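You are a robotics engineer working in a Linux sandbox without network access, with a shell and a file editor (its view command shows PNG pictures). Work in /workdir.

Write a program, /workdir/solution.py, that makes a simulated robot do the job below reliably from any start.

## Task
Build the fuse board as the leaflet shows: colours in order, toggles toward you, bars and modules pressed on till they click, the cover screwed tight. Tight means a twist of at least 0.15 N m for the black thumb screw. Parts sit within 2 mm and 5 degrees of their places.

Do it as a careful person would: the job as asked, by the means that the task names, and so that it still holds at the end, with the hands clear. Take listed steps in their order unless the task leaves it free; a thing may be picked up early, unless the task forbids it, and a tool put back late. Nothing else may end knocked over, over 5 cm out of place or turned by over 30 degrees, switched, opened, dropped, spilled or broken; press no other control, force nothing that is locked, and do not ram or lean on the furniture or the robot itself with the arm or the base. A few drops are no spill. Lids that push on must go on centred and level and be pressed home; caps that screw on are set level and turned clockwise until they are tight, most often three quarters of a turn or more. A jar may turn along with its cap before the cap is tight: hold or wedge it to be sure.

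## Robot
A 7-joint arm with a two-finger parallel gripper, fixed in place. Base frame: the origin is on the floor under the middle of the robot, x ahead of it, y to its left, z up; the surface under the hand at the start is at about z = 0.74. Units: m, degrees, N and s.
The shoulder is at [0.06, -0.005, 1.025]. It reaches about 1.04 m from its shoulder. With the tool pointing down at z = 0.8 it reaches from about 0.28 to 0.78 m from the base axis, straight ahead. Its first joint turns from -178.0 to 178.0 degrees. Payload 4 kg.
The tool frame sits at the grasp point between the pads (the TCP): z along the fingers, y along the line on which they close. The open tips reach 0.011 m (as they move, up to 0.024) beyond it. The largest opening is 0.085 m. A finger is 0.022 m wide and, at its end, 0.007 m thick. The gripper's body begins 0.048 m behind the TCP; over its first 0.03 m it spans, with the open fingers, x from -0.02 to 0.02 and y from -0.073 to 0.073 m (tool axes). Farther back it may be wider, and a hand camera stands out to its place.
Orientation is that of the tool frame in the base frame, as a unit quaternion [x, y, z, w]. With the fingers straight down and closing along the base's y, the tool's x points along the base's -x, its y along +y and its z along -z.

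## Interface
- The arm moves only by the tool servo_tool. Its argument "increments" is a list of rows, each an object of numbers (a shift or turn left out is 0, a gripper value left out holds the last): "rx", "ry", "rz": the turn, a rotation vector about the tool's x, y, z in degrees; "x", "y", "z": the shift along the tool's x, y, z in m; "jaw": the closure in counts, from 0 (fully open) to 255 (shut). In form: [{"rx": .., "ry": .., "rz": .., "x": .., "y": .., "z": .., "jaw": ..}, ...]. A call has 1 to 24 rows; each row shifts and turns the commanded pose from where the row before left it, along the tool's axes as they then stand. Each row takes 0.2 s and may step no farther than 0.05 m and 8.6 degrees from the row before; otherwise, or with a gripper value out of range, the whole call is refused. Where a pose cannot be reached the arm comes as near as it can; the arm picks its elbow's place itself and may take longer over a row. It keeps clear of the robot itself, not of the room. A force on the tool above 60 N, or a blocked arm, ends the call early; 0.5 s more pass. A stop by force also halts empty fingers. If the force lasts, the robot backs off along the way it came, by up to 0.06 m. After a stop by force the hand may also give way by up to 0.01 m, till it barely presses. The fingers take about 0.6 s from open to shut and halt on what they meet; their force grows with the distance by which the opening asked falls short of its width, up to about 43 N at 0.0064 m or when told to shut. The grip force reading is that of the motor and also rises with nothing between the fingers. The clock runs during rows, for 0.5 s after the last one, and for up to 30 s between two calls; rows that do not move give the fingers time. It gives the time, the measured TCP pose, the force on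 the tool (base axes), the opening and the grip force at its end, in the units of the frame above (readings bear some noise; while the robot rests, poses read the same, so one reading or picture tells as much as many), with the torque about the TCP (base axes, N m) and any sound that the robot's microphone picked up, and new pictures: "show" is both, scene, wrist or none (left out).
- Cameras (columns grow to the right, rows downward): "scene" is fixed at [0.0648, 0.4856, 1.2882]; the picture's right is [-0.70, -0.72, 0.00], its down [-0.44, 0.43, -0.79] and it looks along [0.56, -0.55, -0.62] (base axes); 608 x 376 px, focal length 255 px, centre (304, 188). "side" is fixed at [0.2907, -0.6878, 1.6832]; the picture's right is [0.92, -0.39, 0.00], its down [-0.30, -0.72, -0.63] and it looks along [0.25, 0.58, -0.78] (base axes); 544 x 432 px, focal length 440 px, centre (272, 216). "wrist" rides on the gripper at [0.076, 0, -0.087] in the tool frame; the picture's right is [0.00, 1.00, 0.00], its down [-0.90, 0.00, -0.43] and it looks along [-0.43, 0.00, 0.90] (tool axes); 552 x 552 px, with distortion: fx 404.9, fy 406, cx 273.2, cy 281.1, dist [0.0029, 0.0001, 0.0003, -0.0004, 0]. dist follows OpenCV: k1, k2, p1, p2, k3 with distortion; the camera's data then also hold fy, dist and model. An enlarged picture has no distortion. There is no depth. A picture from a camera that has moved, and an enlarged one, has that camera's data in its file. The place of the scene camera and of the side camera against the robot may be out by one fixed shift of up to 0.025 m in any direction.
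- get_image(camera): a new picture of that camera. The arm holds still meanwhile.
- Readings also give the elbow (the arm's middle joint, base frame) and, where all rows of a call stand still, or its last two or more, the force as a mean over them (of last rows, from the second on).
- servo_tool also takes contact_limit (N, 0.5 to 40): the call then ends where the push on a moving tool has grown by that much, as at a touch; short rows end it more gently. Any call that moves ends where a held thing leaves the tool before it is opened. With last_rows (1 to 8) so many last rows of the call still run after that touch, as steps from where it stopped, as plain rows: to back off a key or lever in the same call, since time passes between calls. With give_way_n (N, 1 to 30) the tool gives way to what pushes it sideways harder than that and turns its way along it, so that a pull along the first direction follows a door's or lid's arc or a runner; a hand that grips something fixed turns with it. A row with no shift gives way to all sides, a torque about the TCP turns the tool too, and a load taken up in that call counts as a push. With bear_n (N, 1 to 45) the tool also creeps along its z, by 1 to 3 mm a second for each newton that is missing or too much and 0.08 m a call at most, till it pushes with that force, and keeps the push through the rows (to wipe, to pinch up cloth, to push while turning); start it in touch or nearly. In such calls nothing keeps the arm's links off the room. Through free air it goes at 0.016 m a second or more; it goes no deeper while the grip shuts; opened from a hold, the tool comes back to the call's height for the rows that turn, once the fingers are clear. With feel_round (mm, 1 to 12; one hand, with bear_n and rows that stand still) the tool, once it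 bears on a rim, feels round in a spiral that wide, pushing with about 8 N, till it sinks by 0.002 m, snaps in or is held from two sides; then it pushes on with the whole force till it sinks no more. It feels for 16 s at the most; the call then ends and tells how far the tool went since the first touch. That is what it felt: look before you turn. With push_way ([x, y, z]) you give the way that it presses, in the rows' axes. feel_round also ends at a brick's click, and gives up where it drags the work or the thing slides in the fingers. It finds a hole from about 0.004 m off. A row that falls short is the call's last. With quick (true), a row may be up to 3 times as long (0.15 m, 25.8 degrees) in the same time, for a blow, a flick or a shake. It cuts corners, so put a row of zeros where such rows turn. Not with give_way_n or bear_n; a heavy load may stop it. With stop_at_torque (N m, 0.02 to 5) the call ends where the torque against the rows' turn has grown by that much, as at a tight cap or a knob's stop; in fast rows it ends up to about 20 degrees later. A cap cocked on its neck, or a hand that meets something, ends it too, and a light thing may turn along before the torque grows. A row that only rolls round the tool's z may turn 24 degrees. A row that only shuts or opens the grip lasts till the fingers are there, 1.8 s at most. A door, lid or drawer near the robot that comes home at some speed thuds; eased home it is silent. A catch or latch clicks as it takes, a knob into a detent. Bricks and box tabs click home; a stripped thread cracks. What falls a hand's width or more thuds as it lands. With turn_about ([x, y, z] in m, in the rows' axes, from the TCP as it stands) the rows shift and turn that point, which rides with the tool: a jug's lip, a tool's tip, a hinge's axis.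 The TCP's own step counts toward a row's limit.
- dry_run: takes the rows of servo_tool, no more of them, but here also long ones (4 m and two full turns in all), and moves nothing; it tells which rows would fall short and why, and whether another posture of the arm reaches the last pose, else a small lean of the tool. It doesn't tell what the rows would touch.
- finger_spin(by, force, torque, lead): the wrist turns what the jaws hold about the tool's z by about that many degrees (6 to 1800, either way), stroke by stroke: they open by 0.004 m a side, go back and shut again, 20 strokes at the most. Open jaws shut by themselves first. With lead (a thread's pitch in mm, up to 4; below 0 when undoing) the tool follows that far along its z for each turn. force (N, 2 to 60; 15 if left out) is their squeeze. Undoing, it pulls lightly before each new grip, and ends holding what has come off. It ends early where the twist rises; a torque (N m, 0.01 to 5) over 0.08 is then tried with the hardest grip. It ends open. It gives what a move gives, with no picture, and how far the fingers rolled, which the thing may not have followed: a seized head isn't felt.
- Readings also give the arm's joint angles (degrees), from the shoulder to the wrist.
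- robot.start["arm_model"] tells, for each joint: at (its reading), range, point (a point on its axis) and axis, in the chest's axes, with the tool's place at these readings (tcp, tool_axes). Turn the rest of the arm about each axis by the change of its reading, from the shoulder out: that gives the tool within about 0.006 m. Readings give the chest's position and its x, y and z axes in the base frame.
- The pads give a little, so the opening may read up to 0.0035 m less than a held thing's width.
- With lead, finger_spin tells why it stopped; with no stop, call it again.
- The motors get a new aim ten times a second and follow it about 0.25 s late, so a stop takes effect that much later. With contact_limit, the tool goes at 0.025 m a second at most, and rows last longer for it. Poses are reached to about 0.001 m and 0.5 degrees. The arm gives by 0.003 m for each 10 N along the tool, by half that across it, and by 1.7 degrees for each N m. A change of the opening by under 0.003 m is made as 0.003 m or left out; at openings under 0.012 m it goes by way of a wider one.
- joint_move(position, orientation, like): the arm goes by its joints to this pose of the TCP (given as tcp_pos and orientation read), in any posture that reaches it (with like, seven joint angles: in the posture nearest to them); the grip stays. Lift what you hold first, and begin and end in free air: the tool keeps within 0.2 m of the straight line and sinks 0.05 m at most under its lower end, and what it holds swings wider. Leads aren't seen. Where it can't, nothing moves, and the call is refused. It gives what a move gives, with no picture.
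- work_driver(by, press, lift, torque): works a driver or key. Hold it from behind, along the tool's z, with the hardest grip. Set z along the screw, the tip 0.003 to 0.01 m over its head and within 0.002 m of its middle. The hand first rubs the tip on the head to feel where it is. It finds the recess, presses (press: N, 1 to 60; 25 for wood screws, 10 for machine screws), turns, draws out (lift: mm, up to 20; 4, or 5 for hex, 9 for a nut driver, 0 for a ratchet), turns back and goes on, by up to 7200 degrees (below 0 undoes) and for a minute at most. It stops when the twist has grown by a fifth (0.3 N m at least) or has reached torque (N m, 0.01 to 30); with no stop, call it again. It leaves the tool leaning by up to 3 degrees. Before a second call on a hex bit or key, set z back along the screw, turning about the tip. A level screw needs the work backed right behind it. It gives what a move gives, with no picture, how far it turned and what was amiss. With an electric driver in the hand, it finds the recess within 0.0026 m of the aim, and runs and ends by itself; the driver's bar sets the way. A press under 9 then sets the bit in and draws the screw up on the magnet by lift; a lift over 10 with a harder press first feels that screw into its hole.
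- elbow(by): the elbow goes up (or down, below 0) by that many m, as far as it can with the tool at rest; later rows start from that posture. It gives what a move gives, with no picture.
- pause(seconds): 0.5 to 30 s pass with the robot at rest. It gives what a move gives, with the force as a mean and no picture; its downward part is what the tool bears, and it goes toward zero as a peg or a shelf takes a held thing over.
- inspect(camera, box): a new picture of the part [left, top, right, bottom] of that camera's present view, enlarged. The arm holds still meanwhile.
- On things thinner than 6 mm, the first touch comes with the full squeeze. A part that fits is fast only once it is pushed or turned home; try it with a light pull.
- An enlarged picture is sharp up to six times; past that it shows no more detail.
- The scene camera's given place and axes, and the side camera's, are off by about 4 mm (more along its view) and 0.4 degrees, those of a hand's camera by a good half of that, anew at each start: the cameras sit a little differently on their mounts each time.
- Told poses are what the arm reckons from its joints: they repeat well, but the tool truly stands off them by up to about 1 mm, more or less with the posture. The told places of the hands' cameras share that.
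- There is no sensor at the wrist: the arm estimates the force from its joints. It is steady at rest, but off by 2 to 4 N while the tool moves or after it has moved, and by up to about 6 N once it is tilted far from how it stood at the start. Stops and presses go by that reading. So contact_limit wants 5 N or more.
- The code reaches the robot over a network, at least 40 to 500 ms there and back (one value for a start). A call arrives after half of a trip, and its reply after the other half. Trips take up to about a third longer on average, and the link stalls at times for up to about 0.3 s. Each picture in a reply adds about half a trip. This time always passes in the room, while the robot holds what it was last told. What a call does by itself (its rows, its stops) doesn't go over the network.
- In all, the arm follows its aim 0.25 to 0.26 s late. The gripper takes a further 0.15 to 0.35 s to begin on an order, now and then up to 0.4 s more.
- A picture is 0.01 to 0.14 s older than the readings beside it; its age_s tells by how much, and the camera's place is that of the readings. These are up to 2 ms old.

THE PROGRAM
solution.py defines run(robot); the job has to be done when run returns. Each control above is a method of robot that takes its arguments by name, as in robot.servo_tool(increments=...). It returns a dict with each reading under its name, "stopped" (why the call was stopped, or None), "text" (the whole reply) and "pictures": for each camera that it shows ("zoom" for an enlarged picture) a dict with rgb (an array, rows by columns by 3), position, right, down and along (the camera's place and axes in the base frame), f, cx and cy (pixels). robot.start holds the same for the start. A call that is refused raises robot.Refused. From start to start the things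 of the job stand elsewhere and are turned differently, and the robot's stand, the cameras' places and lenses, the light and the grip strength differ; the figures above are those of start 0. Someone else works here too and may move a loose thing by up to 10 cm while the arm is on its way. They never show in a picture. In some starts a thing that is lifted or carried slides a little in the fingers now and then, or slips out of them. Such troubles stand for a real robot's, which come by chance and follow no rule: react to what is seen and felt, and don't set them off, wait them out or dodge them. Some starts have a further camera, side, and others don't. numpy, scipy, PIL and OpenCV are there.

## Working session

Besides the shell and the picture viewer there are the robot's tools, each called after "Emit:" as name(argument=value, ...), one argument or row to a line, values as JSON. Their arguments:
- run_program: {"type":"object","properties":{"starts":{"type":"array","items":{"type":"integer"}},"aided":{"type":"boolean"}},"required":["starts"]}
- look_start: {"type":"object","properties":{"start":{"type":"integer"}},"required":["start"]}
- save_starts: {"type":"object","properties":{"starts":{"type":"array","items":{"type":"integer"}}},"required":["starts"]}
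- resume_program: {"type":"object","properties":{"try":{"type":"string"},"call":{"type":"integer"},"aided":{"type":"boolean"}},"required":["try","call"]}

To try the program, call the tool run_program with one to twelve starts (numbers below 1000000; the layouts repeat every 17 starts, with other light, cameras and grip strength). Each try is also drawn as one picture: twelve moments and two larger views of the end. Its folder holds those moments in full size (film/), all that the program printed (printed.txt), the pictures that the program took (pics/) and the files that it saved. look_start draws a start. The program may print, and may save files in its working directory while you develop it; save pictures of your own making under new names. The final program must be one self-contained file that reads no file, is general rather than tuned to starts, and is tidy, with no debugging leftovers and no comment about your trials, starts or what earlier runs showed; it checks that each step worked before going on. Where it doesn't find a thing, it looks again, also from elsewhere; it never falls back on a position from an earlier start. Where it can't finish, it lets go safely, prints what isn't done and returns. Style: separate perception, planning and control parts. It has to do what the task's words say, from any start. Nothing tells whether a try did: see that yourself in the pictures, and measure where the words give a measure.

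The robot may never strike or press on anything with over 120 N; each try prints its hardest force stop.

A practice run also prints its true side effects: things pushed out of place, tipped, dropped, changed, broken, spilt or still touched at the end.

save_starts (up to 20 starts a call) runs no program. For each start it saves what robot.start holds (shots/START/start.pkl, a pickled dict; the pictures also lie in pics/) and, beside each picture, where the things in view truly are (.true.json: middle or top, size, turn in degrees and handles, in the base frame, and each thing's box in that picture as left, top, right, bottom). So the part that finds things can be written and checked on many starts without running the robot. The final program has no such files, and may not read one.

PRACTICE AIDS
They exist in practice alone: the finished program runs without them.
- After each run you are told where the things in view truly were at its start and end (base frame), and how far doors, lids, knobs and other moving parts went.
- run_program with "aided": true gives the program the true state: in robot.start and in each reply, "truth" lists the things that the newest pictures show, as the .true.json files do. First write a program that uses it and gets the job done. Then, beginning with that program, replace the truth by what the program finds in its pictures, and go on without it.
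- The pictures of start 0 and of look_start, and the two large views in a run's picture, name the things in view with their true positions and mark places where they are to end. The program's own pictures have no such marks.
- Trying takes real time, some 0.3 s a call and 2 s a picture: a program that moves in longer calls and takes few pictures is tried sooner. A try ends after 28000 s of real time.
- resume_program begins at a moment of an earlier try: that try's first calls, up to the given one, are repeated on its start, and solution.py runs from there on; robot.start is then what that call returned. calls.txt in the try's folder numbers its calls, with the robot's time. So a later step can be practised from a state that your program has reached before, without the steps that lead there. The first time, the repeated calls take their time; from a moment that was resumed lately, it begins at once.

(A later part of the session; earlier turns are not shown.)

```bash
cd /workdir && cat src/f_plan.py
```

```text
# ======================================================================================
# Planning: how things can be held
# ======================================================================================

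def pinches(kind):
    """Pairs of opposite faces to hold a thing by: the axis across them, their box in mm, and a cost."""
    half = kind.shape.corners[:, 0].max() / MM
    if kind in MODULES:
        return [(1, (half, 22.5, (42, 68)), 0), (0, (half, 22.5, (6, 68)), 0),
                (2, (half, (22.5, 39), (0, 42)), 0.6), (2, (half, (-39, -22.5), (0, 42)), 0.6)]
    if kind in BARS:
        return [(1, (20, 7, (1, 14)), 0), (1, (20, 3.65, (15, 21.6)), 0.3), (2, (16, 3, (0, 23.2)), 0.3),
                (0, (38.5, 3.65, (15, 21.6)), 0.3), (0, (42, 6.5, (0.5, 14.5)), 0.8)]
    return {BLANK: [(1, (half, 22.5, (42, 68)), 0), (0, (half, 22.5, (6, 68)), 0), (1, (half, 27, (6, 42)), 0.2),
                    (2, (half, 17, (6, 70)), 0.4)],
            ENTRY: [(0, (15, 7, (0, 25.7)), 0), (1, (15, 7, (0, 25.7)), 0), (2, (15, 7, (0, 25.7)), 0.2)],
            COMB: [(0, (15, 4.8, (7, 20)), 0), (1, (15, 4.8, (0, 20)), 0)],
            SCREW: [(0, (12.7, 4, (5.8, 15.7)), 0)],
            COVER: [(1, (40, (18, 32), (36.6, 52.6)), 0), (1, (50, (-84, -45.3), (14, 36.6)), 0.5)],
            CASE: [(1, (30, (RAIL_Y - 17.5, RAIL_Y + 17.5), (22, 30.5)), 0)]}[kind]


def rests(kind):
    """The turns in which a thing stays put on the mat."""
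    upright, on_faces, on_sides = [np.eye(3)], [turn(X, 90), turn(X, -90)], [turn(Y, 90), turn(Y, -90)]
    if kind in MODULES or kind is BLANK:
        return upright + on_sides
    if kind is ENTRY:
        return upright + on_faces + on_sides
    if kind is SCREW:
        return upright + [turn(X, 66), turn(X, 90)]
    return upright if kind in (COVER, CASE) else on_faces


class Grips:
    """Ways to hold a thing: tool poses in the thing's frame, the widths held, and how poor each is."""

    def __init__(self, frames, widths, costs):
        self.frames, self.widths, self.costs = np.asarray(frames), np.asarray(widths), np.asarray(costs)

    def __len__(self):
        return len(self.costs)

    def __getitem__(self, chosen):
        chosen = np.atleast_1d(chosen)
        return Grips(self.frames[chosen], self.widths[chosen], self.costs[chosen])


def pinch_grips(kind, axis, box, cost):
    """The grips on one pair of faces, from all round and at several depths."""
    ranges = np.array([(-r, r) if np.isscalar(r) else r for r in box], float) * MM
    width, across = ranges[axis, 1] - ranges[axis, 0], np.eye(3)[axis]
    ticks = [[low / 2 + high / 2] if k == axis else np.arange(low + MM / 2, high, MM) for k, (low, high) in enumerate(ranges)]
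    face = np.stack(np.meshgrid(*ticks), -1).reshape(-1, 3)
    centre, weight = face.mean(0), kind.shape.filling.mean(0)
    heavy = kind in (CASE, COVER)
    rows = []
    for angle in range(0, 360, 15):
        ahead = turn(across, angle) @ np.eye(3)[axis - 1]
        side = np.cross(across, ahead)
        depths, offsets = (face - centre) @ ahead, (face - centre) @ side
        for offset in np.array((0, 2.5, -2.5, 5, -5, 8, -8, 12, -12, 17, -17)) * MM:
            beside = abs(offsets - offset) < PAD_HALF_WIDTH
            if not beside.any():
                continue
            for tip in depths[beside].min() + np.array((4.5, 6, 8, 10, 12.5, 15.5, 19, 23, 28)) * MM:
                held = beside & (depths < tip)
                area = held.sum()
                if area < 14 or tip > depths[beside].max() + 6 * MM:
                    continue
                lever = weight - face[held].mean(0)
                lever = abs(lever @ side) * (4 if heavy else 1) + 0.3 * abs(lever @ ahead)
                poor = (cost + 3 * math.exp(-area / 40) + math.exp(-area / 200) + lever / 0.04
                        + 0.6 * (offsets[held].mean() - offset) ** 2 / PAD_HALF_WIDTH ** 2)
                point = centre + offset * side + (tip - tip_reach(width)) * ahead
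                rows += [(pose(point, np.c_[s * side, s * across, ahead]), round(width, 4), poor) for s in SIDES]
    return Grips(*zip(*rows))


@functools.lru_cache(maxsize=None)
def grips_of(kind):
    """All grips in which nothing of the hand but its pads touches the thing."""
    rows = []
    for pinch in pinches(kind):
        grips = pinch_grips(kind, *pinch)
        width = grips.widths[0]
        room = hand_boxes(width + 1.2 * MM).clearance(grips.frames, kind.shape.boxes, 2 * MM)
        grips = grips[room > 0.5 * MM]
        if kind.round:
            grips = grips[grips.costs < grips.costs.min() + 0.9]
        for twin in kind.symmetries[:12:2] if kind.round else [np.eye(4)]:
            rows += zip(twin @ grips.frames, grips.widths, grips.costs)
    return Grips(*zip(*rows))


# ======================================================================================
# Planning: routes through free air
# ======================================================================================

ARM_AXIS = np.array((0.06, 0.0, 0.0))
CAMERA_AWAY = np.diag([1.0, -1, -1])
TABLE_BOX = Boxes(np.array([(0.6, 0, TABLE_Z - 0.1)]), np.eye(3)[None], np.array([(1, 1.5, 0.1)]))
CRUISE_Z = TABLE_Z + 0.115


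def polar(tool):
    """A tool pose as bearing, radius, height, lean and roll; the roll's seam is where the wrist's is."""
    place = tool[:3, 3] - ARM_AXIS
    bearing = math.atan2(place[1], place[0])
    rotation = turn(Z, -math.degrees(bearing)) @ tool[:3, :3]
    swing = unit(np.cross(-Z, rotation[:, 2])) * math.radians(lean(tool))
    roll = CAMERA_AWAY @ Rotation.from_rotvec(-swing).as_matrix() @ rotation
    return np.r_[bearing, math.hypot(*place[:2]), place[2], swing[:2], math.atan2(roll[1, 0], roll[0, 0])]


def unpolar(values):
    values = np.atleast_2d(values)
    bearing = Rotation.from_rotvec(values[:, :1] * Z).as_matrix()
    tools = np.tile(np.eye(4), (len(values), 1, 1))
    tools[:, :3, :3] = (bearing @ Rotation.from_rotvec(np.c_[values[:, 3:5], np.zeros(len(values))]).as_matrix()
                        @ CAMERA_AWAY @ Rotation.from_rotvec(values[:, 5:] * Z).as_matrix())
    tools[:, :3, 3] = bearing[:, :, 0] * values[:, 1:2] + values[:, 2:3] * Z + ARM_AXIS
    return tools


def sweep(start, goal, shift, angle, eased=False):
    """Tool poses from one to the other, round the arm's axis, in steps of about this size at most."""
    first, change = polar(start), polar(goal) - polar(start)
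    length = np.linalg.norm(change[:3] * (max(first[1], first[1] + change[1]), 1, 1))
    turning = math.degrees(np.linalg.norm(change[3:5]) + abs(change[5] - change[0]) + 0.3 * abs(change[0]))
    count = max(1, math.ceil(max(length / shift, turning / angle)))
    steps = np.r_[0.35, 0.7, np.ones(count - 1), 0.6, 0.25] if eased else np.ones(count)
    return unpolar(first + np.outer(np.cumsum(steps) / steps.sum(), change))


def backed(tools, distance):
    return tools @ pose((0, 0, -distance))


class Hold:
    """A thing in the hand: its pose in the tool frame, the width held, and where it was taken from."""

    def __init__(self, thing, frame, width):
        self.thing, self.frame, self.width, self.origin = thing, frame, width, thing.frame

    @property
    def grip(self):
        return Grips([inverse(self.frame)], [self.width], [0.0])

    @property
    def boxes(self):
        return self.thing.shape.boxes.at(self.frame)

    @property
    def pivot(self):
        """The middle of what lies between the pads."""
        points = carry(self.frame, self.thing.shape.filling)
        points = points[(abs(points[:, 0]) < PAD_HALF_WIDTH) & (points[:, 2] < tip_reach(self.width))]
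        return points.mean(0) * (1, 0, 1) if len(points) else tip_reach(self.width) * Z


def laden_boxes(opening, hold):
    return hand_boxes(round(opening, 3)) + (hold.boxes if hold else Boxes.none())


class Router:
    """Finds ways on which the hand, and what it holds, keeps clear of all known things."""

    def __init__(self, arm, scene):
        self.arm, self.scene = arm, scene

    def obstacles(self, *left_out):
        return self.scene.obstacles(*left_out) + TABLE_BOX

    def via(self, tool, height, radius):
        """The pose above a tool pose, drawn in to a radius and as far as the arm's reach asks."""
        values = np.tile(polar(tool), (12, 1))
        values[:, 2] = max(height, tool[2, 3])
        values[:, 1] = min(radius, values[0, 1]) - 0.012 * np.arange(12)
        tools = unpolar(values)
        return tools[np.isfinite(self.arm.strain(tools)).argmax()]

    def route(self, start, goal, opening, hold=None, low=False):
        """The corners of a clear way, or None. Long ways keep above all things, unless `low`."""
        boxes = laden_boxes(opening, hold)
        obstacles = self.obstacles(hold and hold.thing)
        ends = boxes.clearance([start, goal], obstacles)
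        least_bend = min(6, *self.arm.bend(np.array([start, goal]))) - 3
        far = np.linalg.norm(start[:2, 3] - goal[:2, 3]) > 0.1 and not low
        hanging = max(tool[2, 3] - boxes.at(tool).lowest() for tool in (start, goal))
        base = max(start[2, 3], goal[2, 3], CRUISE_Z + hanging if far else 0)
        direct = [[goal]] if not far or min(start[2, 3], goal[2, 3]) > CRUISE_Z + hanging else []
        detours = ([self.via(tool, base + lift, r) for tool, r in ((start, 1), (start, radius), (goal, radius), (goal, 1))] + [goal]
                   for lift in (0, 0.015, 0.03, 0.05, 0.08, 0.12, 0.17) for radius in (1, 0.55, 0.44, 0.38, 0.32))
        for way in itertools.chain(direct, detours):
            corners = [start]
            for corner in way:
                if not np.allclose(corner, corners[-1], atol=3e-4):
                    corners.append(corner)
            if len(corners) == 1:
                return [goal]
            tools = np.concatenate([sweep(a, b, 0.008, 3) for a, b in zip(corners, corners[1:])])
            offsets = tools[:, None] - np.array([start, goal])
            aside = np.linalg.norm(offsets[..., :2, 3], axis=2) + 0.07 * np.linalg.norm(offsets[..., :3, :3], axis=(2, 3))
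            wanted = np.minimum((ends - 1.5 * MM + 0.1 * aside).min(1), 0.012)
            under_way = np.linalg.norm(offsets[..., :3, 3], axis=2).min(1) > 0.03
            if (boxes.clearance(tools, obstacles) >= wanted).all() and self._in_reach(tools[under_way], least_bend):
                return corners[1:]
        return None

    def _in_reach(self, tools, least_bend):
        return not len(tools) or (self.arm.bend(tools).min() > least_bend and np.isfinite(self.arm.strain(tools[::3])).mean() > 0.8)

    def viewpoints(self, thing, mount, hold, start, count, before=()):
        """Tool poses from which the camera sees a thing well, from sides that differ."""
        middle, distance = thing.middle, 0.165 + 0.8 * thing.shape.radius
        tools, sides = [], []
        for slant, azimuth in [(0, 0)] + list(itertools.product((18, 33, 48), range(0, 360, 30))):
            side = turn(Z, azimuth) @ turn(Y, slant) @ Z
            swing = turn(turn(Z, azimuth) @ Y, slant) @ turn(Z, heading(middle))
            for roll in (0, 45, -45, 90, -90, 125, -125):
                camera = pose(middle + distance * side, swing @ turn(Z, roll) @ np.c_[-Y, -X, -Z] @ turn(X, -7))
                tools.append(camera @ inverse(mount))
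                sides.append(side)
        tools, sides = np.array(tools), np.array(sides)
        costs = self.arm.strain(tools) + (lean(tools) / 60) ** 2
        usable = np.isfinite(costs) & (lean(tools) < 68)
        tools, sides, costs = tools[usable], sides[usable], costs[usable]
        costs[laden_boxes(FULL_OPENING, hold).clearance(tools, self.obstacles(hold and hold.thing), 0.03) < 0.022] = np.inf
        probes = carry(thing.frame, thing.shape.filling[:40])
        for side in np.unique(sides, axis=0):
            costs[(sides == side).all(1)] += 4 * self.scene.hidden(middle + distance * side, probes, thing).mean()
        chosen, taken = [], [unit(eye - middle) for eye in before]
        values = np.array([polar(tool) for tool in tools]).reshape(-1, 6)
        while len(chosen) < count and np.isfinite(costs).any():
            travel = abs(values - polar(chosen[-1] if chosen else start)) @ (0.5, 1, 1, 0.15, 0.15, 0.35)
            alike = sum(np.exp(-(np.degrees(np.arccos(np.clip(sides @ side, -1, 1))) / 38) ** 2) for side in taken)
            k = (costs + travel + 3 * alike + 0.8 * (sides[:, 2] > 0.9)).argmin()
            chosen.append(tools[k])
            taken.append(sides[k])
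            costs[k] = np.inf
        return chosen


# ======================================================================================
# Planning: from where a thing lies to its seat, by way of the mat if it has to be turned
# ======================================================================================

REGRASP_COST = 2.5
MOST_LEAN = 63
LEAST_GAP = 2.5 * MM
ASKEW = (0, 6, -6, 12, -12, 20, -20, 35, -35, 60, -60, 90, -90)


def opened(width, gap_per_side):
    return round(min(width + 2 * gap_per_side, FULL_OPENING), 4)


def crowding(room):
    """The cost of passing something this closely."""
    return np.where(room > 0.4 * MM, 1.5 * np.exp(-room / (1.5 * MM)), np.inf)


class Planner:
    """Chooses grips, and places to set things down."""

    def __init__(self, router):
        self.router, self.arm, self.scene = router, router.arm, router.scene

    def hand_costs(self, frame, grips, obstacles, rise=0.03):
        """What each grip costs on a thing at this pose, where the hand comes or goes along its own
        axis, and rises or sinks with the thing."""
        tools = frame @ grips.frames
        costs = np.where(lean(tools) < MOST_LEAN, 0.7 * (lean(tools) / 45) ** 2, np.inf)
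        live = np.flatnonzero(np.isfinite(costs))
        costs[live] += np.maximum(self.arm.strain(tools[live]), self.arm.strain(raised(tools[live], 0.02)))
        for width in np.unique(grips.widths):
            room = np.full(len(grips), 0.008)
            wide = opened(width, LEAST_GAP)
            for opening, poses in [(width, tools), (wide, tools), (wide, backed(tools, 0.012)), (wide, backed(tools, 0.035)),
                                   (width, raised(tools, rise / 2)), (width, raised(tools, rise))]:
                live = np.flatnonzero(np.isfinite(costs) & (grips.widths == width) & (room > 0))
                room[live] = np.minimum(room[live], hand_boxes(opening).clearance(poses[live], obstacles, 0.008))
            costs += np.where(grips.widths == width, crowding(room), 0)
        return costs

    def seat_costs(self, thing, grips, seat):
        """For each grip, the cost of seating the thing with it, and which twin of the seat suits it."""
        twins, obstacles = seat.base.frame @ np.array(seat.twins()), self.router.obstacles(thing)
        costs = np.array([self.hand_costs(twin, grips, obstacles) for twin in twins])
        costs += seat.upright * (lean(twins[0] @ grips.frames) / 45) ** 2
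        return costs.min(0), costs.argmin(0)

    def stands(self, kind):
        """Seats in which a thing that cannot stand by itself may wait to be taken another way."""
        tray = self.scene.module_tray
        return [comb_stand(tray)] if kind is COMB and tray.frame is not None else []

    def rest_costs(self, thing, grips):
        """For each way to rest on the bare mat, and then for each stand, the cost of each grip."""
        rows = []
        for rotation in rests(thing.kind):
            tools = lying(thing.kind, rotation, (0.5, 0)) @ grips.frames
            room = np.zeros(len(grips))
            for width in np.unique(grips.widths):
                live = (grips.widths == width) & (lean(tools) < MOST_LEAN)
                room[live] = np.minimum(*(hand_boxes(opening).clearance(tools[live], TABLE_BOX, 0.008)
                                          for opening in (width, opened(width, LEAST_GAP))))
            rows.append(crowding(room - 0.5 * MM) + 0.7 * (lean(tools) / 45) ** 2 + 2 * (lean(tools) > 50))
        return np.array(rows + [self.seat_costs(thing, grips, stand)[0] for stand in self.stands(thing.kind)])

    def outlook(self, thing, seat):
        """The cost of getting to the seat: from each rest by each grip, and from each grip in the hand."""
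        grips = grips_of(thing.kind)
        seating, resting = self.seat_costs(thing, grips, seat)[0], self.rest_costs(thing, grips)
        from_hand = seating
        for _ in range(4):
            from_rest = grips.costs + resting + from_hand
            from_hand = np.minimum(seating, (resting + REGRASP_COST + from_rest.min(1)[:, None]).min(0))
        return from_rest, from_hand

    def choose_grip(self, thing, onward, shunned=()):
        """The grip whose own cost and `onward` cost are least, or None. Tool poses that have failed are shunned."""
        grips = grips_of(thing.kind)
        costs = grips.costs + onward
        live = np.flatnonzero(np.isfinite(costs))
        costs[live] += self.hand_costs(thing.frame, grips[live], self.router.obstacles(thing))
        tools = thing.frame @ grips.frames
        for tool in shunned:
            alike = np.einsum("nij,ij->n", tools[:, :3, :3], tool[:3, :3]) > 2.96
            costs += 1.5 * (alike & (np.linalg.norm(tools[:, :3, 3] - tool[:3, 3], axis=1) < 0.03))
        return grips[costs.argmin()] if np.isfinite(costs).any() else None

    def blocker(self, thing, seat):
        """A loose part that is in the way of all routes of a thing to its seat, or None."""
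        places = [thing.middle] + [stand.frame[:3, 3] for stand in self.stands(thing.kind) + [seat]]
        distances = {part: np.linalg.norm(part.middle - places, axis=1).min() for part in self.scene.loose(thing)}
        frames = {part: part.frame for part in sorted(distances, key=distances.get)[:4] if distances[part] < 0.2}
        try:
            for part in frames:
                part.frame = None
                if self.choose_grip(thing, self.outlook(thing, seat)[1]) is not None:
                    return part
        finally:
            for part, frame in frames.items():
                part.frame = frame
        return None

    def widest(self, tool, width, thing):
        """How far the fingers may open round a thing without coming near others."""
        tools, obstacles = [backed(tool, distance) for distance in (0, 0.012, 0.035)], self.router.obstacles(thing)
        openings = [opened(width, gap_mm * MM) for gap_mm in (LEAST_GAP / MM, 4, 6, 8)]
        rooms = [hand_boxes(opening).clearance(tools, obstacles, 3 * MM).min() for opening in openings]
        return max(opening for opening, room in zip(openings, rooms) if room >= rooms[0] - 0.2 * MM)

    def fingertips_on(self, thing):
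        """The tool pose in which the shut fingers stand upright on top of a thing, or None."""
        top = thing.shape.corners[:, 2].max() + tip_reach(0)
        asides, yaws = np.array(list(itertools.product(range(-6, 7, 3), range(0, 360, 30)))).T
        frames = [pose((0, aside * MM, top), turn(Z, yaw) @ CAMERA_AWAY) for aside, yaw in zip(asides, yaws)]
        touches = Grips(frames, np.zeros(len(frames)), abs(asides) / 6)
        costs = touches.costs + self.hand_costs(thing.frame, touches, self.router.obstacles(thing))
        return thing.frame @ frames[costs.argmin()] if np.isfinite(costs).any() else None

    def destination(self, hold, seat, from_rest):
        """Where to take a held thing: a seat and the pose on its base, or None and a pose on the mat."""
        thing, turns = hold.thing, rests(hold.thing.kind)
        costs = np.r_[self.rest_costs(thing, hold.grip)[:, 0] + REGRASP_COST + from_rest.min(1) + 0.5,
                      self.seat_costs(thing, hold.grip, seat)[0]]
        for k in np.argsort(costs)[:np.isfinite(costs).sum()]:
            if k >= len(turns):
                chosen = (self.stands(thing.kind) + [seat])[k - len(turns)]
                return chosen, chosen.twins()[self.seat_costs(thing, hold.grip, chosen)[1][0]]
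            frame = self.rest_place(hold, turns[k], from_rest[k])
            if frame is not None:
                return None, frame
        return None, self.any_rest(hold)

    def any_rest(self, hold):
        """A place on the mat for a held thing, at worst where it was taken from."""
        thing, turns = hold.thing, rests(hold.thing.kind)
        if thing.kind is CASE:
            free = CASE.shape.outline.clearance(levelled(thing.frame), self.scene.obstacles(thing))[0] > 2 * MM
            return levelled(thing.frame) if free else hold.origin
        if carry(hold.origin, thing.shape.hull)[:, 2].min() < TABLE_Z + 3 * MM:
            turns = turns + [hold.origin[:3, :3]]
        places = (self.rest_place(hold, rotation) for rotation in turns)
        return next((frame for frame in places if frame is not None), hold.origin)

    def rest_place(self, hold, rotation, onward=None):
        """A free place and heading at which to set a thing down, so that it can be taken up again."""
        kind, obstacles = hold.thing.kind, self.router.obstacles(hold.thing)
        spots = area_grid(0.04, ((0.32, 0.70), (-0.52, 0.53))).reshape(-1, 3)
        spots = spots[self.scene.table.holds(spots[:, :2], 0.6 * kind.shape.radius + 0.04)]
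        post = Boxes(np.array([(0, 0, 0.06)]), np.eye(3)[None], np.array([(0.001, 0.001, 0.058)]))
        free = post.clearance([pose(spot) for spot in spots], self.scene.obstacles(hold.thing), 0.3) - 0.6 * kind.shape.radius
        spot_costs = 2 * np.exp(-free / 0.04) + 1.5 * np.linalg.norm(spots[:, :2] - (0.46, 0), axis=1)
        best = np.argsort(spot_costs)[:24]
        frames = np.array([lying(kind, turn(Z, yaw) @ rotation, spots[k]) for k in best for yaw in range(0, 360, 20)])
        costs = np.repeat(spot_costs[best], 18)
        costs[kind.shape.outline.clearance(frames, self.scene.obstacles(hold.thing)) < 0.012] = np.inf
        following = [] if onward is None else [grips_of(kind)[onward.argmin()]]
        for grip in [hold.grip] + following:
            each = Grips(frames @ grip.frames[0], np.repeat(grip.widths, len(frames)), costs)
            turned_round = Grips(each.frames @ turned(Z, 180), each.widths, costs)
            options = [each] if grip not in following else [each, turned_round]
            costs = costs + np.min([self.hand_costs(np.eye(4), option, obstacles) for option in options], axis=0)
        return frames[costs.argmin()] if np.isfinite(costs).any() else None

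    def case_place(self):
        """The pose in which the case faces the robot best within easy reach; None if it stands as well now."""
        case = self.scene.case
        spots = area_grid(0.01, ((0.42, 0.62), (-0.25, 0.15))).reshape(-1, 3)
        spots = spots[self.scene.table.holds(spots[:, :2], 0.11)]
        frames = np.array([pose(spot, rotation) for rotation in (turn(Z, -90 + askew) for askew in ASKEW) for spot in spots])
        room = case.shape.outline.clearance(frames, self.scene.obstacles(case), 0.03)
        frames, room = np.r_[[case.frame], frames[room > 6 * MM]], np.r_[0.03, room[room > 6 * MM]]
        loose = sum(np.exp(-case.shape.outline.clearance(frames, part.shape.outline.at(part.frame), 0.12) / 0.025)
                    for part in self.scene.loose())
        askew = np.degrees(np.arccos(np.clip(frames[:, 0, 1], -1, 1)))
        costs = (((frames[:, 0, 3] - 0.52) / 0.06) ** 2 + (frames[:, 1, 3] / 0.3) ** 2 + askew / 8
                 + 4 * np.exp(-room / 0.006) + 2 * loose)
        costs[0] += 20 * (angle_between(case.frame[:3, 2], Z) > 1.5)
        return frames[costs.argmin()] if costs.min() < costs[0] - 1.2 else None

    def stroke(self, screw, axis, height):
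        """How to turn a screw that stands so high over home: the tool pose, and the rolls free from it."""
        rolls, obstacles, strokes = np.arange(-240, 241, 4), self.router.obstacles(screw), []
        for depth in (10 * MM, 6.5 * MM):
            tool = axis @ pose((0, 0, KNOB_TOP + height - depth + tip_reach(KNOB_WIDTH)), CAMERA_AWAY)
            tools = np.array([tool @ turned(Z, roll) for roll in rolls])
            wrist = np.degrees(polar(tool)[5]) + rolls
            free = ((hand_boxes(opened(KNOB_WIDTH, 3.5 * MM)).clearance(tools, obstacles) > 0.8 * MM)
                    & (abs(wrist) < 125) & np.isfinite(self.arm.strain(tools)))
            runs = ndimage.label(free)[0]
            strokes += [(tool, rolls[runs == run].min(), rolls[runs == run].max()) for run in range(1, runs.max() + 1)]
        return max(strokes, key=lambda stroke: stroke[2] - stroke[1], default=None)


def lying(kind, rotation, spot):
    """The pose of a thing turned so, with its middle over a spot of the mat and touching it."""
    place = np.r_[spot[:2], TABLE_Z] - rotation @ kind.shape.middle * (1, 1, 0)
    return pose(place - Z * (kind.shape.hull @ rotation[2]).min(), rotation)
```

```bash
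cd /workdir && cat src/a_geometry.py src/c_arm.py; cat dev/hooks.py dev/t_ref.py
```

```text
import collections
import contextlib
import functools
import itertools
import math

import cv2
import numpy as np
from scipy import linalg, ndimage
from scipy.spatial import ConvexHull
from scipy.spatial.transform import Rotation

MM = 0.001
X, Y, Z = np.eye(3)
TABLE_Z = 0.74


# ======================================================================================
# Geometry: poses are 4 x 4 matrices, shapes are unions of convex solids
# ======================================================================================

def pose(position=(0, 0, 0), rotation=None):
    out = np.eye(4)
    out[:3, 3] = position
    if rotation is not None:
        out[:3, :3] = rotation
    return out


def turn(axis, degrees):
    return Rotation.from_rotvec(np.asarray(axis, float) * math.radians(degrees)).as_matrix()


def turned(axis, degrees):
    return pose(rotation=turn(axis, degrees))


def shift_mm(x=0.0, y=0.0, z=0.0):
    return pose((x * MM, y * MM, z * MM))


def raised(frame, height):
    return pose((0, 0, height)) @ frame


def inverse(frame):
    return pose(-frame[:3, :3].T @ frame[:3, 3], frame[:3, :3].T)


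def carry(frame, points):
    return np.asarray(points) @ frame[:3, :3].T + frame[:3, 3]


def rotvec(rotation):
    return Rotation.from_matrix(rotation).as_rotvec()


def twist(frame):
    """Shift and rotation vector of a pose, as six numbers."""
    return np.r_[frame[:3, 3], rotvec(frame[:3, :3])]


def untwist(six):
    return pose(six[:3], Rotation.from_rotvec(six[3:]).as_matrix())


def squared(frame):
    """The same pose, rid of the rounding errors that its axes have gathered."""
    return untwist(twist(frame))


def gap(a, b, point=(0, 0, 0)):
    """How far two poses of one body are apart: metres at a point of the body, and degrees."""
    return (float(np.linalg.norm(carry(a, point) - carry(b, point))),
            math.degrees(np.linalg.norm(rotvec(a[:3, :3].T @ b[:3, :3]))))


def unit(vector):
    return vector / np.maximum(np.linalg.norm(vector, axis=-1, keepdims=True), 1e-12)


def heading(vector):
    return math.degrees(math.atan2(vector[1], vector[0]))


def angle_between(a, b):
    return math.degrees(math.acos(np.clip(unit(a) @ unit(b), -1, 1)))


def wrap(degrees):
    return (degrees + 180) % 360 - 180


class Solid:
    """A convex body of one colour, from its corners in mm. Paint is a solid too thin to touch."""

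    def __init__(self, corners_mm, colour, paint=False):
        self.corners = np.array(corners_mm, float) * MM
        self.colour, self.paint = colour, paint
        hull = ConvexHull(self.corners)
        keys = np.round(hull.equations * (1e4, 1e4, 1e4, 1e6)) + 0.0
        _, first, face = np.unique(keys, axis=0, return_index=True, return_inverse=True)
        face = face.ravel()
        self.planes = hull.equations[first]
        self.edges = [(*np.delete(hull.simplices[k], j), face[k], face[other])
                      for k in range(len(face)) for j, other in enumerate(hull.neighbors[k])
                      if face[k] < face[other]]
        self.low, self.high = self.corners.min(0), self.corners.max(0)

    def holds(self, points):
        return (points @ self.planes[:, :3].T + self.planes[:, 3]).max(-1) < 0


def block(x, y, z, colour, bevel=0.0):
    """A box over the ranges x, y and z; a single number means that far to either side of zero."""
    ranges = np.array([(-r, r) if np.isscalar(r) else r for r in (x, y, z)], float)
    middle, half = ranges.mean(1), abs(ranges[:, 1] - ranges[:, 0]) / 2
    signs = np.array(list(itertools.product((-1, 1), repeat=3)))
    insets = (1 - np.eye(3)) * bevel if bevel else np.zeros((1, 3))
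    return Solid([middle + sign * (half - inset) for sign in signs for inset in insets], colour)


def patch(x, y, z, colour):
    """Paint over the ranges x and y, on a level face at height z."""
    solid = block(x, y, (z - 0.05, z + 0.05), colour)
    solid.paint = True
    return solid


def prism(outline, axis, ends, colour):
    """An outline in the two other coordinates, drawn out along axis 0, 1 or 2."""
    return Solid([np.insert(np.array(p, float), axis, end) for p in outline for end in ends], colour)


def lathe(centre, axis, profile, colour, sides=16, paint=False):
    """A body of revolution from (radius, place along the axis) pairs."""
    ring = [(math.cos(a), math.sin(a)) for a in np.arange(sides) * 2 * math.pi / sides]
    return Solid([np.insert(np.add(centre, np.multiply(radius, spoke)), axis, place)
                  for radius, place in profile for spoke in ring], colour, paint)


def disc(centre, axis, place, radius, colour):
    return lathe(centre, axis, [(radius, place - 0.05), (radius, place + 0.05)], colour, paint=True)


class Shape:
    """A rigid thing: its solids, the boxes that bound them, and points on its edges and faces."""

    def __init__(self, solids, spacing=2 * MM):
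        self.solids, self.spacing = solids, spacing
        self.bodies = [s for s in solids if not s.paint]
        self.corners = np.vstack([s.corners for s in self.bodies])
        self.middle = (self.corners.min(0) + self.corners.max(0)) / 2
        self.hull = self.corners[ConvexHull(self.corners).vertices]
        self.radius = np.linalg.norm(self.corners - self.middle, axis=1).max()
        self.boxes = Boxes(np.array([(s.low + s.high) / 2 for s in self.bodies]),
                           np.tile(np.eye(3), (len(self.bodies), 1, 1)),
                           np.array([(s.high - s.low) / 2 for s in self.bodies]))
        low, high = self.corners.min(0), self.corners.max(0)
        self.outline = Boxes(self.middle[None], np.eye(3)[None], (high - low)[None] / 2)
        filling = np.random.default_rng(0).uniform(low, high, (1000, 3))
        self.filling = filling[self.holds(filling)]
        self._sample_edges()

    def holds(self, points):
        inside = np.zeros(points.shape[:-1], bool)
        for solid in self.bodies:
            near = ((points > solid.low) & (points < solid.high)).all(-1)
            inside[near] |= solid.holds(points[near])
        return inside

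    def _sample_edges(self):
        """Keeps the edges that show on the union: not buried ones, nor seams in a flat face."""
        rows = []
        for solid in self.solids:
            for i, j, f, g in solid.edges:
                a, b = solid.corners[i], solid.corners[j]
                length = np.linalg.norm(b - a)
                if length < 0.7 * MM:
                    continue
                count = max(1, round(length / (self.spacing / 2 if solid.paint else self.spacing)))
                for t in (np.arange(count) + 0.5) / count:
                    rows.append((*(a + t * (b - a)), *((b - a) / length), *solid.planes[f, :3],
                                 *solid.planes[g, :3], solid.paint))
        rows = np.array(rows)
        points, along, first = rows[:, :3], rows[:, 3:6], rows[:, 6:9]
        angles = (np.arange(16) + 0.5) * math.pi / 8
        ring = (np.cos(angles)[:, None] * first[:, None]
                + np.sin(angles)[:, None] * np.cross(along, first)[:, None])
        buried = self.holds(points[:, None] + 0.2 * MM * ring).sum(1)
        rows = rows[np.where(rows[:, 12], ~self.holds(points) & (buried < 14), (buried != 8) & (buried < 14))]
        self.edge_points, self.edge_along = rows[:, :3], rows[:, 3:6]
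        self.edge_normals = rows[:, 6:12].reshape(-1, 2, 3)
        self.edge_sharp = (self.edge_normals[:, 0] * self.edge_normals[:, 1]).sum(1) < 0.75

    def hides(self, eye, points):
        """Which points this shape hides from the eye (all in the shape's frame)."""
        if len(points) > 1500:
            return np.concatenate([self.hides(eye, half) for half in np.array_split(points, 2)])
        hidden = np.zeros(len(points), bool)
        rays = points - eye
        reach = 1 - 0.3 * MM / np.linalg.norm(rays, axis=1)
        for solid, crossed in zip(self.bodies, self.boxes.crossed(eye, rays, reach).T):
            if crossed.any():
                hidden[crossed] |= ray_hits(solid.planes, eye, rays[crossed], reach[crossed])
        return hidden


def ray_hits(planes, eye, rays, reach):
    """Whether rays from the eye pass through a convex body before the fraction `reach` of them."""
    rate = rays @ planes[:, :3].T
    rate = np.where(abs(rate) < 1e-12, 1e-12, rate)
    cut = -(planes[:, :3] @ eye + planes[:, 3] + 0.02 * MM) / rate
    enter = np.where(rate < 0, cut, 0).max(1)
    leave = np.where(rate > 0, cut, np.inf).min(1)
    return (enter < leave) & (enter < reach)


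class Boxes:
    """A set of oriented boxes: centres, axes (as columns) and half sizes."""

    def __init__(self, centres, axes, halves):
        self.centres, self.axes, self.halves = centres, axes, halves

    def __len__(self):
        return len(self.centres)

    def __getitem__(self, chosen):
        return Boxes(self.centres[chosen], self.axes[chosen], self.halves[chosen])

    def __add__(self, other):
        return Boxes(*(np.concatenate([getattr(self, field), getattr(other, field)])
                       for field in ("centres", "axes", "halves")))

    @staticmethod
    def none():
        return Boxes(np.zeros((0, 3)), np.zeros((0, 3, 3)), np.zeros((0, 3)))

    def at(self, frame):
        return Boxes(carry(frame, self.centres), frame[:3, :3] @ self.axes, self.halves)

    def grown(self, margin):
        return Boxes(self.centres, self.axes, self.halves + margin)

    def extents(self):
        return (abs(self.axes) @ self.halves[..., None])[..., 0]

    def lowest(self):
        return (self.centres - self.extents())[:, 2].min()

    def crossed(self, eye, rays, reach):
        """For each ray and box, whether the ray enters the box before the fraction `reach` of it."""
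        start = np.einsum("bi,bij->bj", eye - self.centres, self.axes)
        rate = (rays @ self.axes.transpose(1, 0, 2).reshape(3, -1)).reshape(len(rays), len(self), 3)
        rate = np.where(abs(rate) < 1e-12, 1e-12, rate)
        middle, span = -start / rate, self.halves / abs(rate)
        enter, leave = (middle - span).max(2), (middle + span).min(2)
        return (enter < leave) & (leave > 0) & (enter < reach[:, None])

    def clearance(self, frames, others, most=0.02):
        """For each frame, the least gap (up to `most`) between these boxes there and the others."""
        frames = np.asarray(frames).reshape(-1, 4, 4)
        least = np.full(len(frames), most)
        if not len(others) or not len(self) or not len(frames):
            return least
        if len(frames) > 400:
            return np.concatenate([self.clearance(frames[k:k + 400], others, most) for k in range(0, len(frames), 400)])
        centres = np.einsum("fij,bj->fbi", frames[:, :3, :3], self.centres) + frames[:, None, :3, 3]
        axes = frames[:, None, :3, :3] @ self.axes
        extents = (abs(axes) @ self.halves[..., None])[..., 0] + most
        spans = others.extents()
        close = ((others.centres + spans > (centres - extents).min((0, 1)))
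                 & (others.centres - spans < (centres + extents).max((0, 1)))).all(1)
        others, spans = others[close], spans[close]
        near = np.ones((len(frames), len(self), len(others)), bool)
        for k in range(3):
            near &= abs(centres[..., k, None] - others.centres[:, k]) < extents[..., k, None] + spans[:, k]
        f, b, o = np.nonzero(near)
        np.minimum.at(least, f, box_gaps(centres[f, b], axes[f, b], self.halves[b],
                                         others.centres[o], others.axes[o], others.halves[o]))
        return least


def box_gaps(centre_a, axes_a, half_a, centre_b, axes_b, half_b):
    """The widest gap between pairs of boxes along their separating axes; negative if they overlap."""
    rotation = axes_a.transpose(0, 2, 1) @ axes_b
    size = abs(rotation)
    offset = np.einsum("nij,ni->nj", axes_a, centre_b - centre_a)
    widest = np.maximum(
        (abs(offset) - half_a - np.einsum("nij,nj->ni", size, half_b)).max(1, initial=-1),
        (abs(np.einsum("nij,ni->nj", rotation, offset)) - half_b
         - np.einsum("nij,ni->nj", size, half_a)).max(1, initial=-1))
    for i, j in itertools.product(range(3), repeat=2):
        i1, i2, j1, j2 = (i + 1) % 3, (i + 2) % 3, (j + 1) % 3, (j + 2) % 3
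        length = np.sqrt(np.maximum(1 - rotation[:, i, j] ** 2, 1e-9))
        apart = (abs(offset[:, i2] * rotation[:, i1, j] - offset[:, i1] * rotation[:, i2, j])
                 - half_a[:, i1] * size[:, i2, j] - half_a[:, i2] * size[:, i1, j]
                 - half_b[:, j1] * size[:, i, j2] - half_b[:, j2] * size[:, i, j1])
        widest = np.maximum(widest, np.where(length > 0.02, apart / length, -1))
    return widest


# ======================================================================================
# The robot's own body: gripper outline and arm kinematics
# ======================================================================================

FULL_OPENING = 85.3 * MM
PAD_HALF_WIDTH = 11 * MM
PAD_LENGTH = 37.5 * MM


def tip_reach(opening):
    """How far the finger tips stand out beyond the TCP at this opening."""
    return math.sqrt((57.5 * MM) ** 2 - (opening / 2 - 5.7 * MM) ** 2) - 33.1 * MM


def finger_boxes(opening):
    """Both fingers with their links, in the tool frame."""
    face, tip = opening / 2 / MM, tip_reach(opening) / MM
    rows = []
    for side in (-1, 1):
        rows += [((0, side * (face + 4), tip - 19), 0, (11, 4, 19)),
                 ((0, side * (face + 10.5), tip - 22), 0, (7.5, 3, 19)),
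                 ((0, side * (face + 16.6), tip - 29), side * 20.5, (9, 6, 24)),
                 ((0, side * (face + 16), tip - 49), 0, (17, 16, 10)),
                 ((0, side * (face + 77) / 2, (tip - 150) / 2), 0, (20, (71 - face) / 2, (tip + 38) / 2))]
    return boxes_from(rows)


def boxes_from(rows):
    return Boxes(np.array([r[0] for r in rows], float) * MM, np.array([turn(X, r[1]) for r in rows]),
                 np.array([r[2] for r in rows], float) * MM)


PALM_BOXES = boxes_from([((0, 0, -74), 0, (20, 45, 26)),
                         ((0, 0, -120), 0, (39, 40, 24)),
                         ((-45, 0, -103), 0, (11, 18, 20)),
                         ((80, 0, -97), 0, (20, 22, 20)),
                         ((50, 0, -115), 0, (16, 12, 12)),
                         ((55, 0, -150), 0, (23, 46, 14)),
                         ((0, 0, -205), 0, (46, 46, 62)),
                         ((0, 0, -310), 0, (62, 62, 52))])


@functools.lru_cache(maxsize=None)
def hand_boxes(opening):
    return finger_boxes(opening) + PALM_BOXES


def lean(tools):
    """How far tool poses are from pointing straight down, in degrees."""
    return np.degrees(np.arccos(np.clip(-tools[..., 2, 2], -1, 1)))


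class Arm:
    """Closed-form kinematics of the arm, near enough to judge reach and to choose a posture."""

    SWIVELS = np.radians(np.arange(-60, 61, 10))
    MARGINS = (6, 6, 6, 3, 30, 4, 12)

    def __init__(self, start):
        model = start["arm_model"]
        points = np.array(model["point"]) + start["chest position"]
        self.shoulder = points[1]
        self.upper = np.linalg.norm(points[3] - points[1])
        self.fore = np.linalg.norm(points[5] - points[3])
        self.hand = np.linalg.norm(np.array(model["tcp"]) - model["point"][5])
        self.limits = np.array(model["range"])
        chain = np.eye(3)
        for angle, axis in zip(model["at"], (Z, Y, -Z, Y, -Z, Y, -Z)):
            chain = chain @ turn(axis, angle)
        self.flange = chain.T @ np.array(model["tool_axes"]).T

    def _wrist(self, frames):
        """Where the wrist is from the shoulder, and how far."""
        wrist = frames[:, :3, 3] - self.hand * frames[:, :3, 2] - self.shoulder
        return wrist, np.linalg.norm(wrist, axis=1)

    def bend(self, frames):
        """The least angle between tool and forearm, wherever the elbow is. The wrist winds up where it passes zero."""
        wrist, span = self._wrist(frames)
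        cosines = (frames[:, :3, 2] * unit(wrist)).sum(1), (span ** 2 + self.fore ** 2 - self.upper ** 2) / (2 * span * self.fore)
        tool, forearm = np.degrees(np.arccos(np.clip(cosines, -1, 1)))
        return tool - forearm

    def postures(self, frames):
        """For each tool pose, the best joint angles and their strain; the strain is inf out of reach."""
        frames = np.asarray(frames).reshape(-1, 4, 4)
        wrist, span = self._wrist(frames)
        spare, bend = self.upper + self.fore - span, self.bend(frames)
        line = unit(wrist)
        across = unit(np.cross(Z, line))
        along = np.minimum((self.upper ** 2 - self.fore ** 2 + span ** 2) / (2 * span), self.upper)
        out = np.sqrt(self.upper ** 2 - along ** 2)
        elbow = (along[:, None] * line)[:, None] + out[:, None, None] * (
            np.cos(self.SWIVELS)[:, None] * np.cross(line, across)[:, None]
            + np.sin(self.SWIVELS)[:, None] * across[:, None])
        q1, q2, first = self._swing(unit(elbow))
        q3, q4, second = self._swing(np.einsum("fsji,fsj->fsi", first, unit(wrist[:, None] - elbow)))
        rest = (first @ second).swapaxes(-1, -2) @ (frames[:, None, :3, :3] @ self.flange.T)
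        q5, q6, third = self._swing(rest[..., 2])
        roll = third.swapaxes(-1, -2) @ rest
        q7 = np.arctan2(roll[..., 1, 0], roll[..., 0, 0])
        joints = np.degrees(np.stack([q1, q2, -q3, q4, -q5, q6, -q7], -1))
        leaning_back = abs(joints[..., 2:3]) > 90
        joints = np.where(leaning_back, wrap(joints * (1, -1, 1, 1, 1, 1, 1) + (180, 0, 180, 0, 0, 0, 0)), joints)
        room = np.minimum(joints - self.limits[:, 0], self.limits[:, 1] - joints)
        strain = ((np.maximum(1 - room / (30, 20, 30, 15, 60, 15, 50), 0) ** 2).sum(-1) * 2
                  + (joints[..., 2] / 90) ** 2 * 0.5 + self.SWIVELS ** 2 * 1.2)
        best = np.arange(len(frames)), (strain + 100 * (room < self.MARGINS).any(-1)).argmin(1)
        strain = strain[best] + np.maximum(1 - spare / 0.04, 0) ** 2 + 1.5 * np.maximum((25 - bend) / 17, 0) ** 2
        return joints[best], np.where((room[best] < self.MARGINS).any(-1) | (spare < 0.006) | (bend < -15), np.inf, strain)

    def strain(self, frames):
        return self.postures(frames)[1]

    @staticmethod
    def _swing(direction):
        """The turns about z and then y that take z onto the direction, and their rotation."""
        about_z = np.arctan2(direction[..., 1], direction[..., 0])
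        about_y = np.arccos(np.clip(direction[..., 2], -1, 1))
        side = np.stack([-np.sin(about_z), np.cos(about_z), 0 * about_z], -1)
        return about_z, about_y, np.stack([np.cross(side, direction), side, direction], -1)


# ---------------------------------------------------------------- dev hooks
import pickle,sys,time,traceback,os,warnings; warnings.simplefilter("ignore")
cv2.setNumThreads(1)
np.set_printoptions(precision=1,suppress=True,linewidth=200)
LOG=open('log.txt','w',buffering=1); DEV=dict(calls=0,ref=None,t=0,npic=0,b=None,sb=0)
KN={'stopped','text','time','tcp_pos','orientation','wrist_force','moment','gripper_width','grip_force','joint angles','elbow','chest position','chest axes','pictures','mean force',"joints allow a turn about the tool's z of",'truth'}
_print=print
def log(*a): _print(*a,file=LOG)
def print(*a):
    log('!!',f"#{DEV['calls']}",*a); DEV['sb']+=1
    if not a[0].startswith('Could'): _print(a[0][:80],DEV['sb']-1,'setbacks')
def six(T): t=twist(T); return np.r_[t[:3]*1000,np.degrees(t[3:])].round(1)
def ypr(T): return None if T is None else np.r_[T[:3,3]*1000,Rotation.from_matrix(T[:3,:3]).as_euler('ZYX',degrees=True)].round(1)
class Spy:
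    def __init__(s,r): s._r=r; s.start=r.start; s.Refused=r.Refused
    def __getattr__(s,n):
        f=getattr(s._r,n)
        def g(**k):
            DEV['calls']+=1
            try: r=f(**k)
            except s.Refused as e: log('   REFUSED',n,e); raise
            DEV['last']=r
            if n=='inspect': DEV['npic']+=1; return r
            DEV['t']=r.get('time')
            if 'tcp_pos' not in r: log('   ',n,r.get('text')); return r
            T=pose(r['tcp_pos'],Rotation.from_quat(r['orientation']).as_matrix()); b=DEV['b']
            e=six(inverse(b.hand.aim)@T) if b else 0
            rel='' if DEV['ref'] is None or b.scene.case.frame is None else 'rel'+str(np.r_[b.scene.case.frame[:3,:3].T@(T-DEV['ref'])[:3,3]*1000].round(1))
            st=(r['stopped'] or ''); st='TOUCH' if 'changed by as much' in st else 'TORQUE' if 'torque grew' in st else st and 'STOP:'+st[:200]
            log(f"   #{DEV['calls']} {r['time']:.0f}s {n[:2]}{len(k.get('increments',[]))}",' '.join(f'{a[:4]}={v}' for a,v in k.items() if a not in('increments','position','orientation','like','push_way')),(T[:3,3]*1000).round(1),f'e{np.linalg.norm(e[:3]):.1f}/{np.linalg.norm(e[3:]):.1f}',rel,'F',np.array(r['wrist_force']),f"w{r['gripper_width']*1000:.1f}",('q'+str(np.round(r['joint angles']).astype(int))) if len(k)<2 or n!='servo_tool' else '',st,{a:v for a,v in r.items() if a not in KN and not a.startswith('stopped in')} or '')
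            return r
        return g
def fs(f): return 'None' if f is None else f'{ypr(f.frame)} sight{f.sight:.1f} agr{f.agreement:.2f} new{f.news:.2f} sup{f.support:.2f} mk{f.marked:.2f}'
def hook(cls,name,before=None,after=None):
    f=getattr(cls,name)
    def g(self,*a,**k):
        if before: before(self,*a,**k)
        r=f(self,*a,**k)
        if after: after(self,r,*a,**k)
        return r
    setattr(cls,name,g)
def state(b): return dict(frames=[t.frame for t in b.scene.things],seats=[None if t.seat is None else b.seats.index(t.seat) for t in b.scene.things],table=b.scene.table.planes,corr=b.camera.correction,gains=b.camera.gains,aim=b.hand.aim,start={k:v for k,v in DEV['start'].items() if k!='pictures'},lens={k:v for k,v in b.camera.lens.items() if k!='rgb'},mount=b.camera.told_mount,doubt=[t.doubt for t in b.scene.things],step=DEV.get('step'))
def dump(b): pickle.dump(state(b),open(f"state{DEV['calls']}.pkl",'wb'))
def keep(b,p,*a,**k):
    os.makedirs('p',exist_ok=True); p.n=DEV['calls']; sc=DEV['b'].scene; h=DEV['b'].hand.hold
    pickle.dump(dict(png=cv2.imencode('.png',p.rgb,[cv2.IMWRITE_PNG_COMPRESSION,1])[1],args=(p.frame,p.focal,p.centre,p.tool,p.opening,p.gains),frames=[t.frame for t in sc.things],table=sc.table.planes,hold=h and (sc.things.index(h.thing),h.frame,h.width)),open(f"p/{p.n}.pkl",'wb'))
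def step(b,name,*a):
    DEV['ref']=None; DEV['step']=DEV.get('step',-1)+1; log(f"== {DEV['step']} {name} call {DEV['calls']} t {DEV['t']} cpu {time.process_time():.0f} pics {DEV['npic']}"); dump(b)
hook(Camera,'snap',None,keep)
hook(Builder,'persist',step)
hook(Worker,'survey',None,lambda b,r,*a,**k:[log('  S',t.kind.name,ypr(t.frame),t.doubt*1000) for t in b.scene.things]+[log('corr',six(b.camera.correction))])
hook(Scene,'refine',None,lambda s,r,t,p:log(' refine',t.kind.name,[getattr(q,"n",0) for q in p],ypr(t.frame),'->',fs(r)))
def _r0(s,*a): DEV['fr']=[t.frame for t in s.things]
hook(Scene,'review',_r0,lambda s,r,p,a:log(' review',[getattr(q,"n",0) for q in p],[(t.kind.name,ypr(t.frame)) for t,f in zip(s.things,DEV['fr']) if f is None or t.frame is None or not np.allclose(f,t.frame)]))
hook(Worker,'pick',lambda b,t,g,*a:(DEV.update(ref=None),log(' pick',t.kind.name,ypr(g.frames[0]),f'w{g.widths[0]*1000:.0f} c{g.costs[0]:.1f} lean{lean(t.frame@g.frames[0]):.0f}')))
hook(Scene,'in_hand',None,lambda s,r,h,p:log(' hold',DEV['calls'],'None' if r is None else f'{six(inverse(p.tool)@r.as_seen_in(p)@inverse(h.frame))} sup{r.support:.2f} agr{r.agreement:.2f}'))
hook(Worker,'put_down',lambda b,f,*a,**k:log(' put_down',ypr(f),f'lean{lean(f@inverse(b.hand.hold.frame)):.0f}'))
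_F=Fit.__init__
def _fi(s,*a,**k): _F(s,*a,**k); DEV['fit2']=DEV.get('fit'); DEV['fit']=(s.sight,s.agreement,s.support)
Fit.__init__=_fi
def lf(k='fit'): return 'sight%.2f agr%.2f sup%.2f'%DEV[k]
def _lu(b,r,seat,place,*a):
    DEV['ref']=r; log(' line_up',f'lean{lean(r):.0f}',lf(),'case',ypr(seat.base.frame)[[0,1,3]],f'doubt{seat.base.doubt*1000:.1f}')
hook(Builder,'line_up',None,_lu)
hook(Thing,'adjust',lambda t,f,a,e:log(' adjust',six(inverse(a)@f@inverse(t.frame)@a)[[0,1,2,5]],f'gain{t.doubt**2/(t.doubt**2+e**2):.2f} err{e*1000:.1f}'))
hook(Worker,'last_look',None,lambda b,r,t:log(' last_look',DEV['calls'],r is not None and (r-t.frame)[:3,3]*1000,lf()))
hook(Scene,'locate',None,lambda s,r,*a:DEV.update(loc=r))
hook(Seat,'holds',None,lambda s,r,p:log(' holds',r,six(inverse(s.place)@s.kind.nearest(p,s.place))))
hook(Builder,'settle',None,lambda b,r,t,s,p:b.scene.in_case(t) and log(' glance',DEV['calls'],r,lf('fit2'),lf()))
hook(Worker,'stretch',lambda *a:log(' stretch'))
hook(Planner,'blocker',None,lambda s,r,*a:log(' blocker',r and r.kind.name))
def restore(robot,path):
    s=pickle.load(open(path,'rb')); robot.start=dict(s['start'],**{k:v for k,v in robot.start.items() if k!='pictures'}); robot.start['pictures']={'wrist':dict(s['lens'],rgb=np.zeros((552,552,3),np.uint8))}
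    DEV['start']=robot.start; b=DEV['b']=Builder(robot); b.camera.correction,b.camera.gains,b.camera.told_mount,b.hand.aim=s['corr'],s['gains'],s['mount'],s['aim']
    b.camera.mounts=[twist(s['mount'])]*15; b.scene.table=Table([(0,0),(0,1),(1,0)]); b.scene.table.planes=s['table']
    for t,f,z in zip(b.scene.things,s['frames'],s['seats']):
        t.frame=f
        if z is not None: t.settle(b.seats[z],inverse(b.scene.case.frame)@f)
    b.scene.case.doubt=s.get('doubt',[0.0009])[0]
    DEV['calls']=int(path.split('state')[-1][:-4]); DEV['step']=s['step']-1; return b
def go_on(robot,path,count=99):
    b=restore(robot,path); k=DEV['step']
    for name,st in b.steps()[k:k+count]:
        if not b.persist(name,st): _print('failed',name); break
main=run
def run(robot):
    robot=Spy(robot); DEV['start']=robot.start
    try: main(robot)
    except Exception: log(traceback.format_exc()); _print(traceback.format_exc()[-200:])
    import resource; log('END calls',DEV['calls'],'t',DEV['t'],'cpu',round(time.process_time()),'pics',DEV['npic'],'MB',resource.getrusage(0).ru_maxrss//1024)
hook(Builder,'__init__',None,lambda b,r,*a:DEV.update(b=b))
exec(open('/workdir/dev/lib.py').read())
def fs(f): return 'None' if f is None else f'{ypr(f.frame)} sight{f.sight:.1f} agr{f.agreement:.2f} new{f.news:.2f} sup{f.support:.2f} mk{f.marked:.2f} sc{f.score:.2f}'
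def case(run,ns,name,near):
    ps=[getp(run,n) for n in ns]; sc=ps[0][1]; ps=[p for p,_ in ps]
    th=min([t for t in sc.others() if t.kind.name==name],key=lambda t:np.linalg.norm(t.frame[:2,3]*1000-near))
    return sc,th,ps
if __name__=='__main__':
  for run,ns,name,near in [('023_start71',[599,601,604,606],'blank',(318,-439)),('023_start71',[693,695,698,700],'blank',(318,-439)),('023_start73',[882,884,886,888,892],'thumb screw',(389,224)),('023_start73',[902,904,907,909,912],'thumb screw',(389,224))]:
    sc,th,ps=case(run,ns,name,near); print(run,ypr(th.frame))
    f=Fit(th.kind,th.frame,sc.views(ps,th)); print(' direct',fs(f),sc.can_rest(th,f.frame)); print((f.state[6:].reshape(-1,3)*1000).round(1).tolist())
    for p in ps:
        f=Fit(th.kind,th.frame,sc.views([p],th),FREE/8); print('   single',fs(f))
    print(' refine',fs(sc.refine(th,ps)))
```

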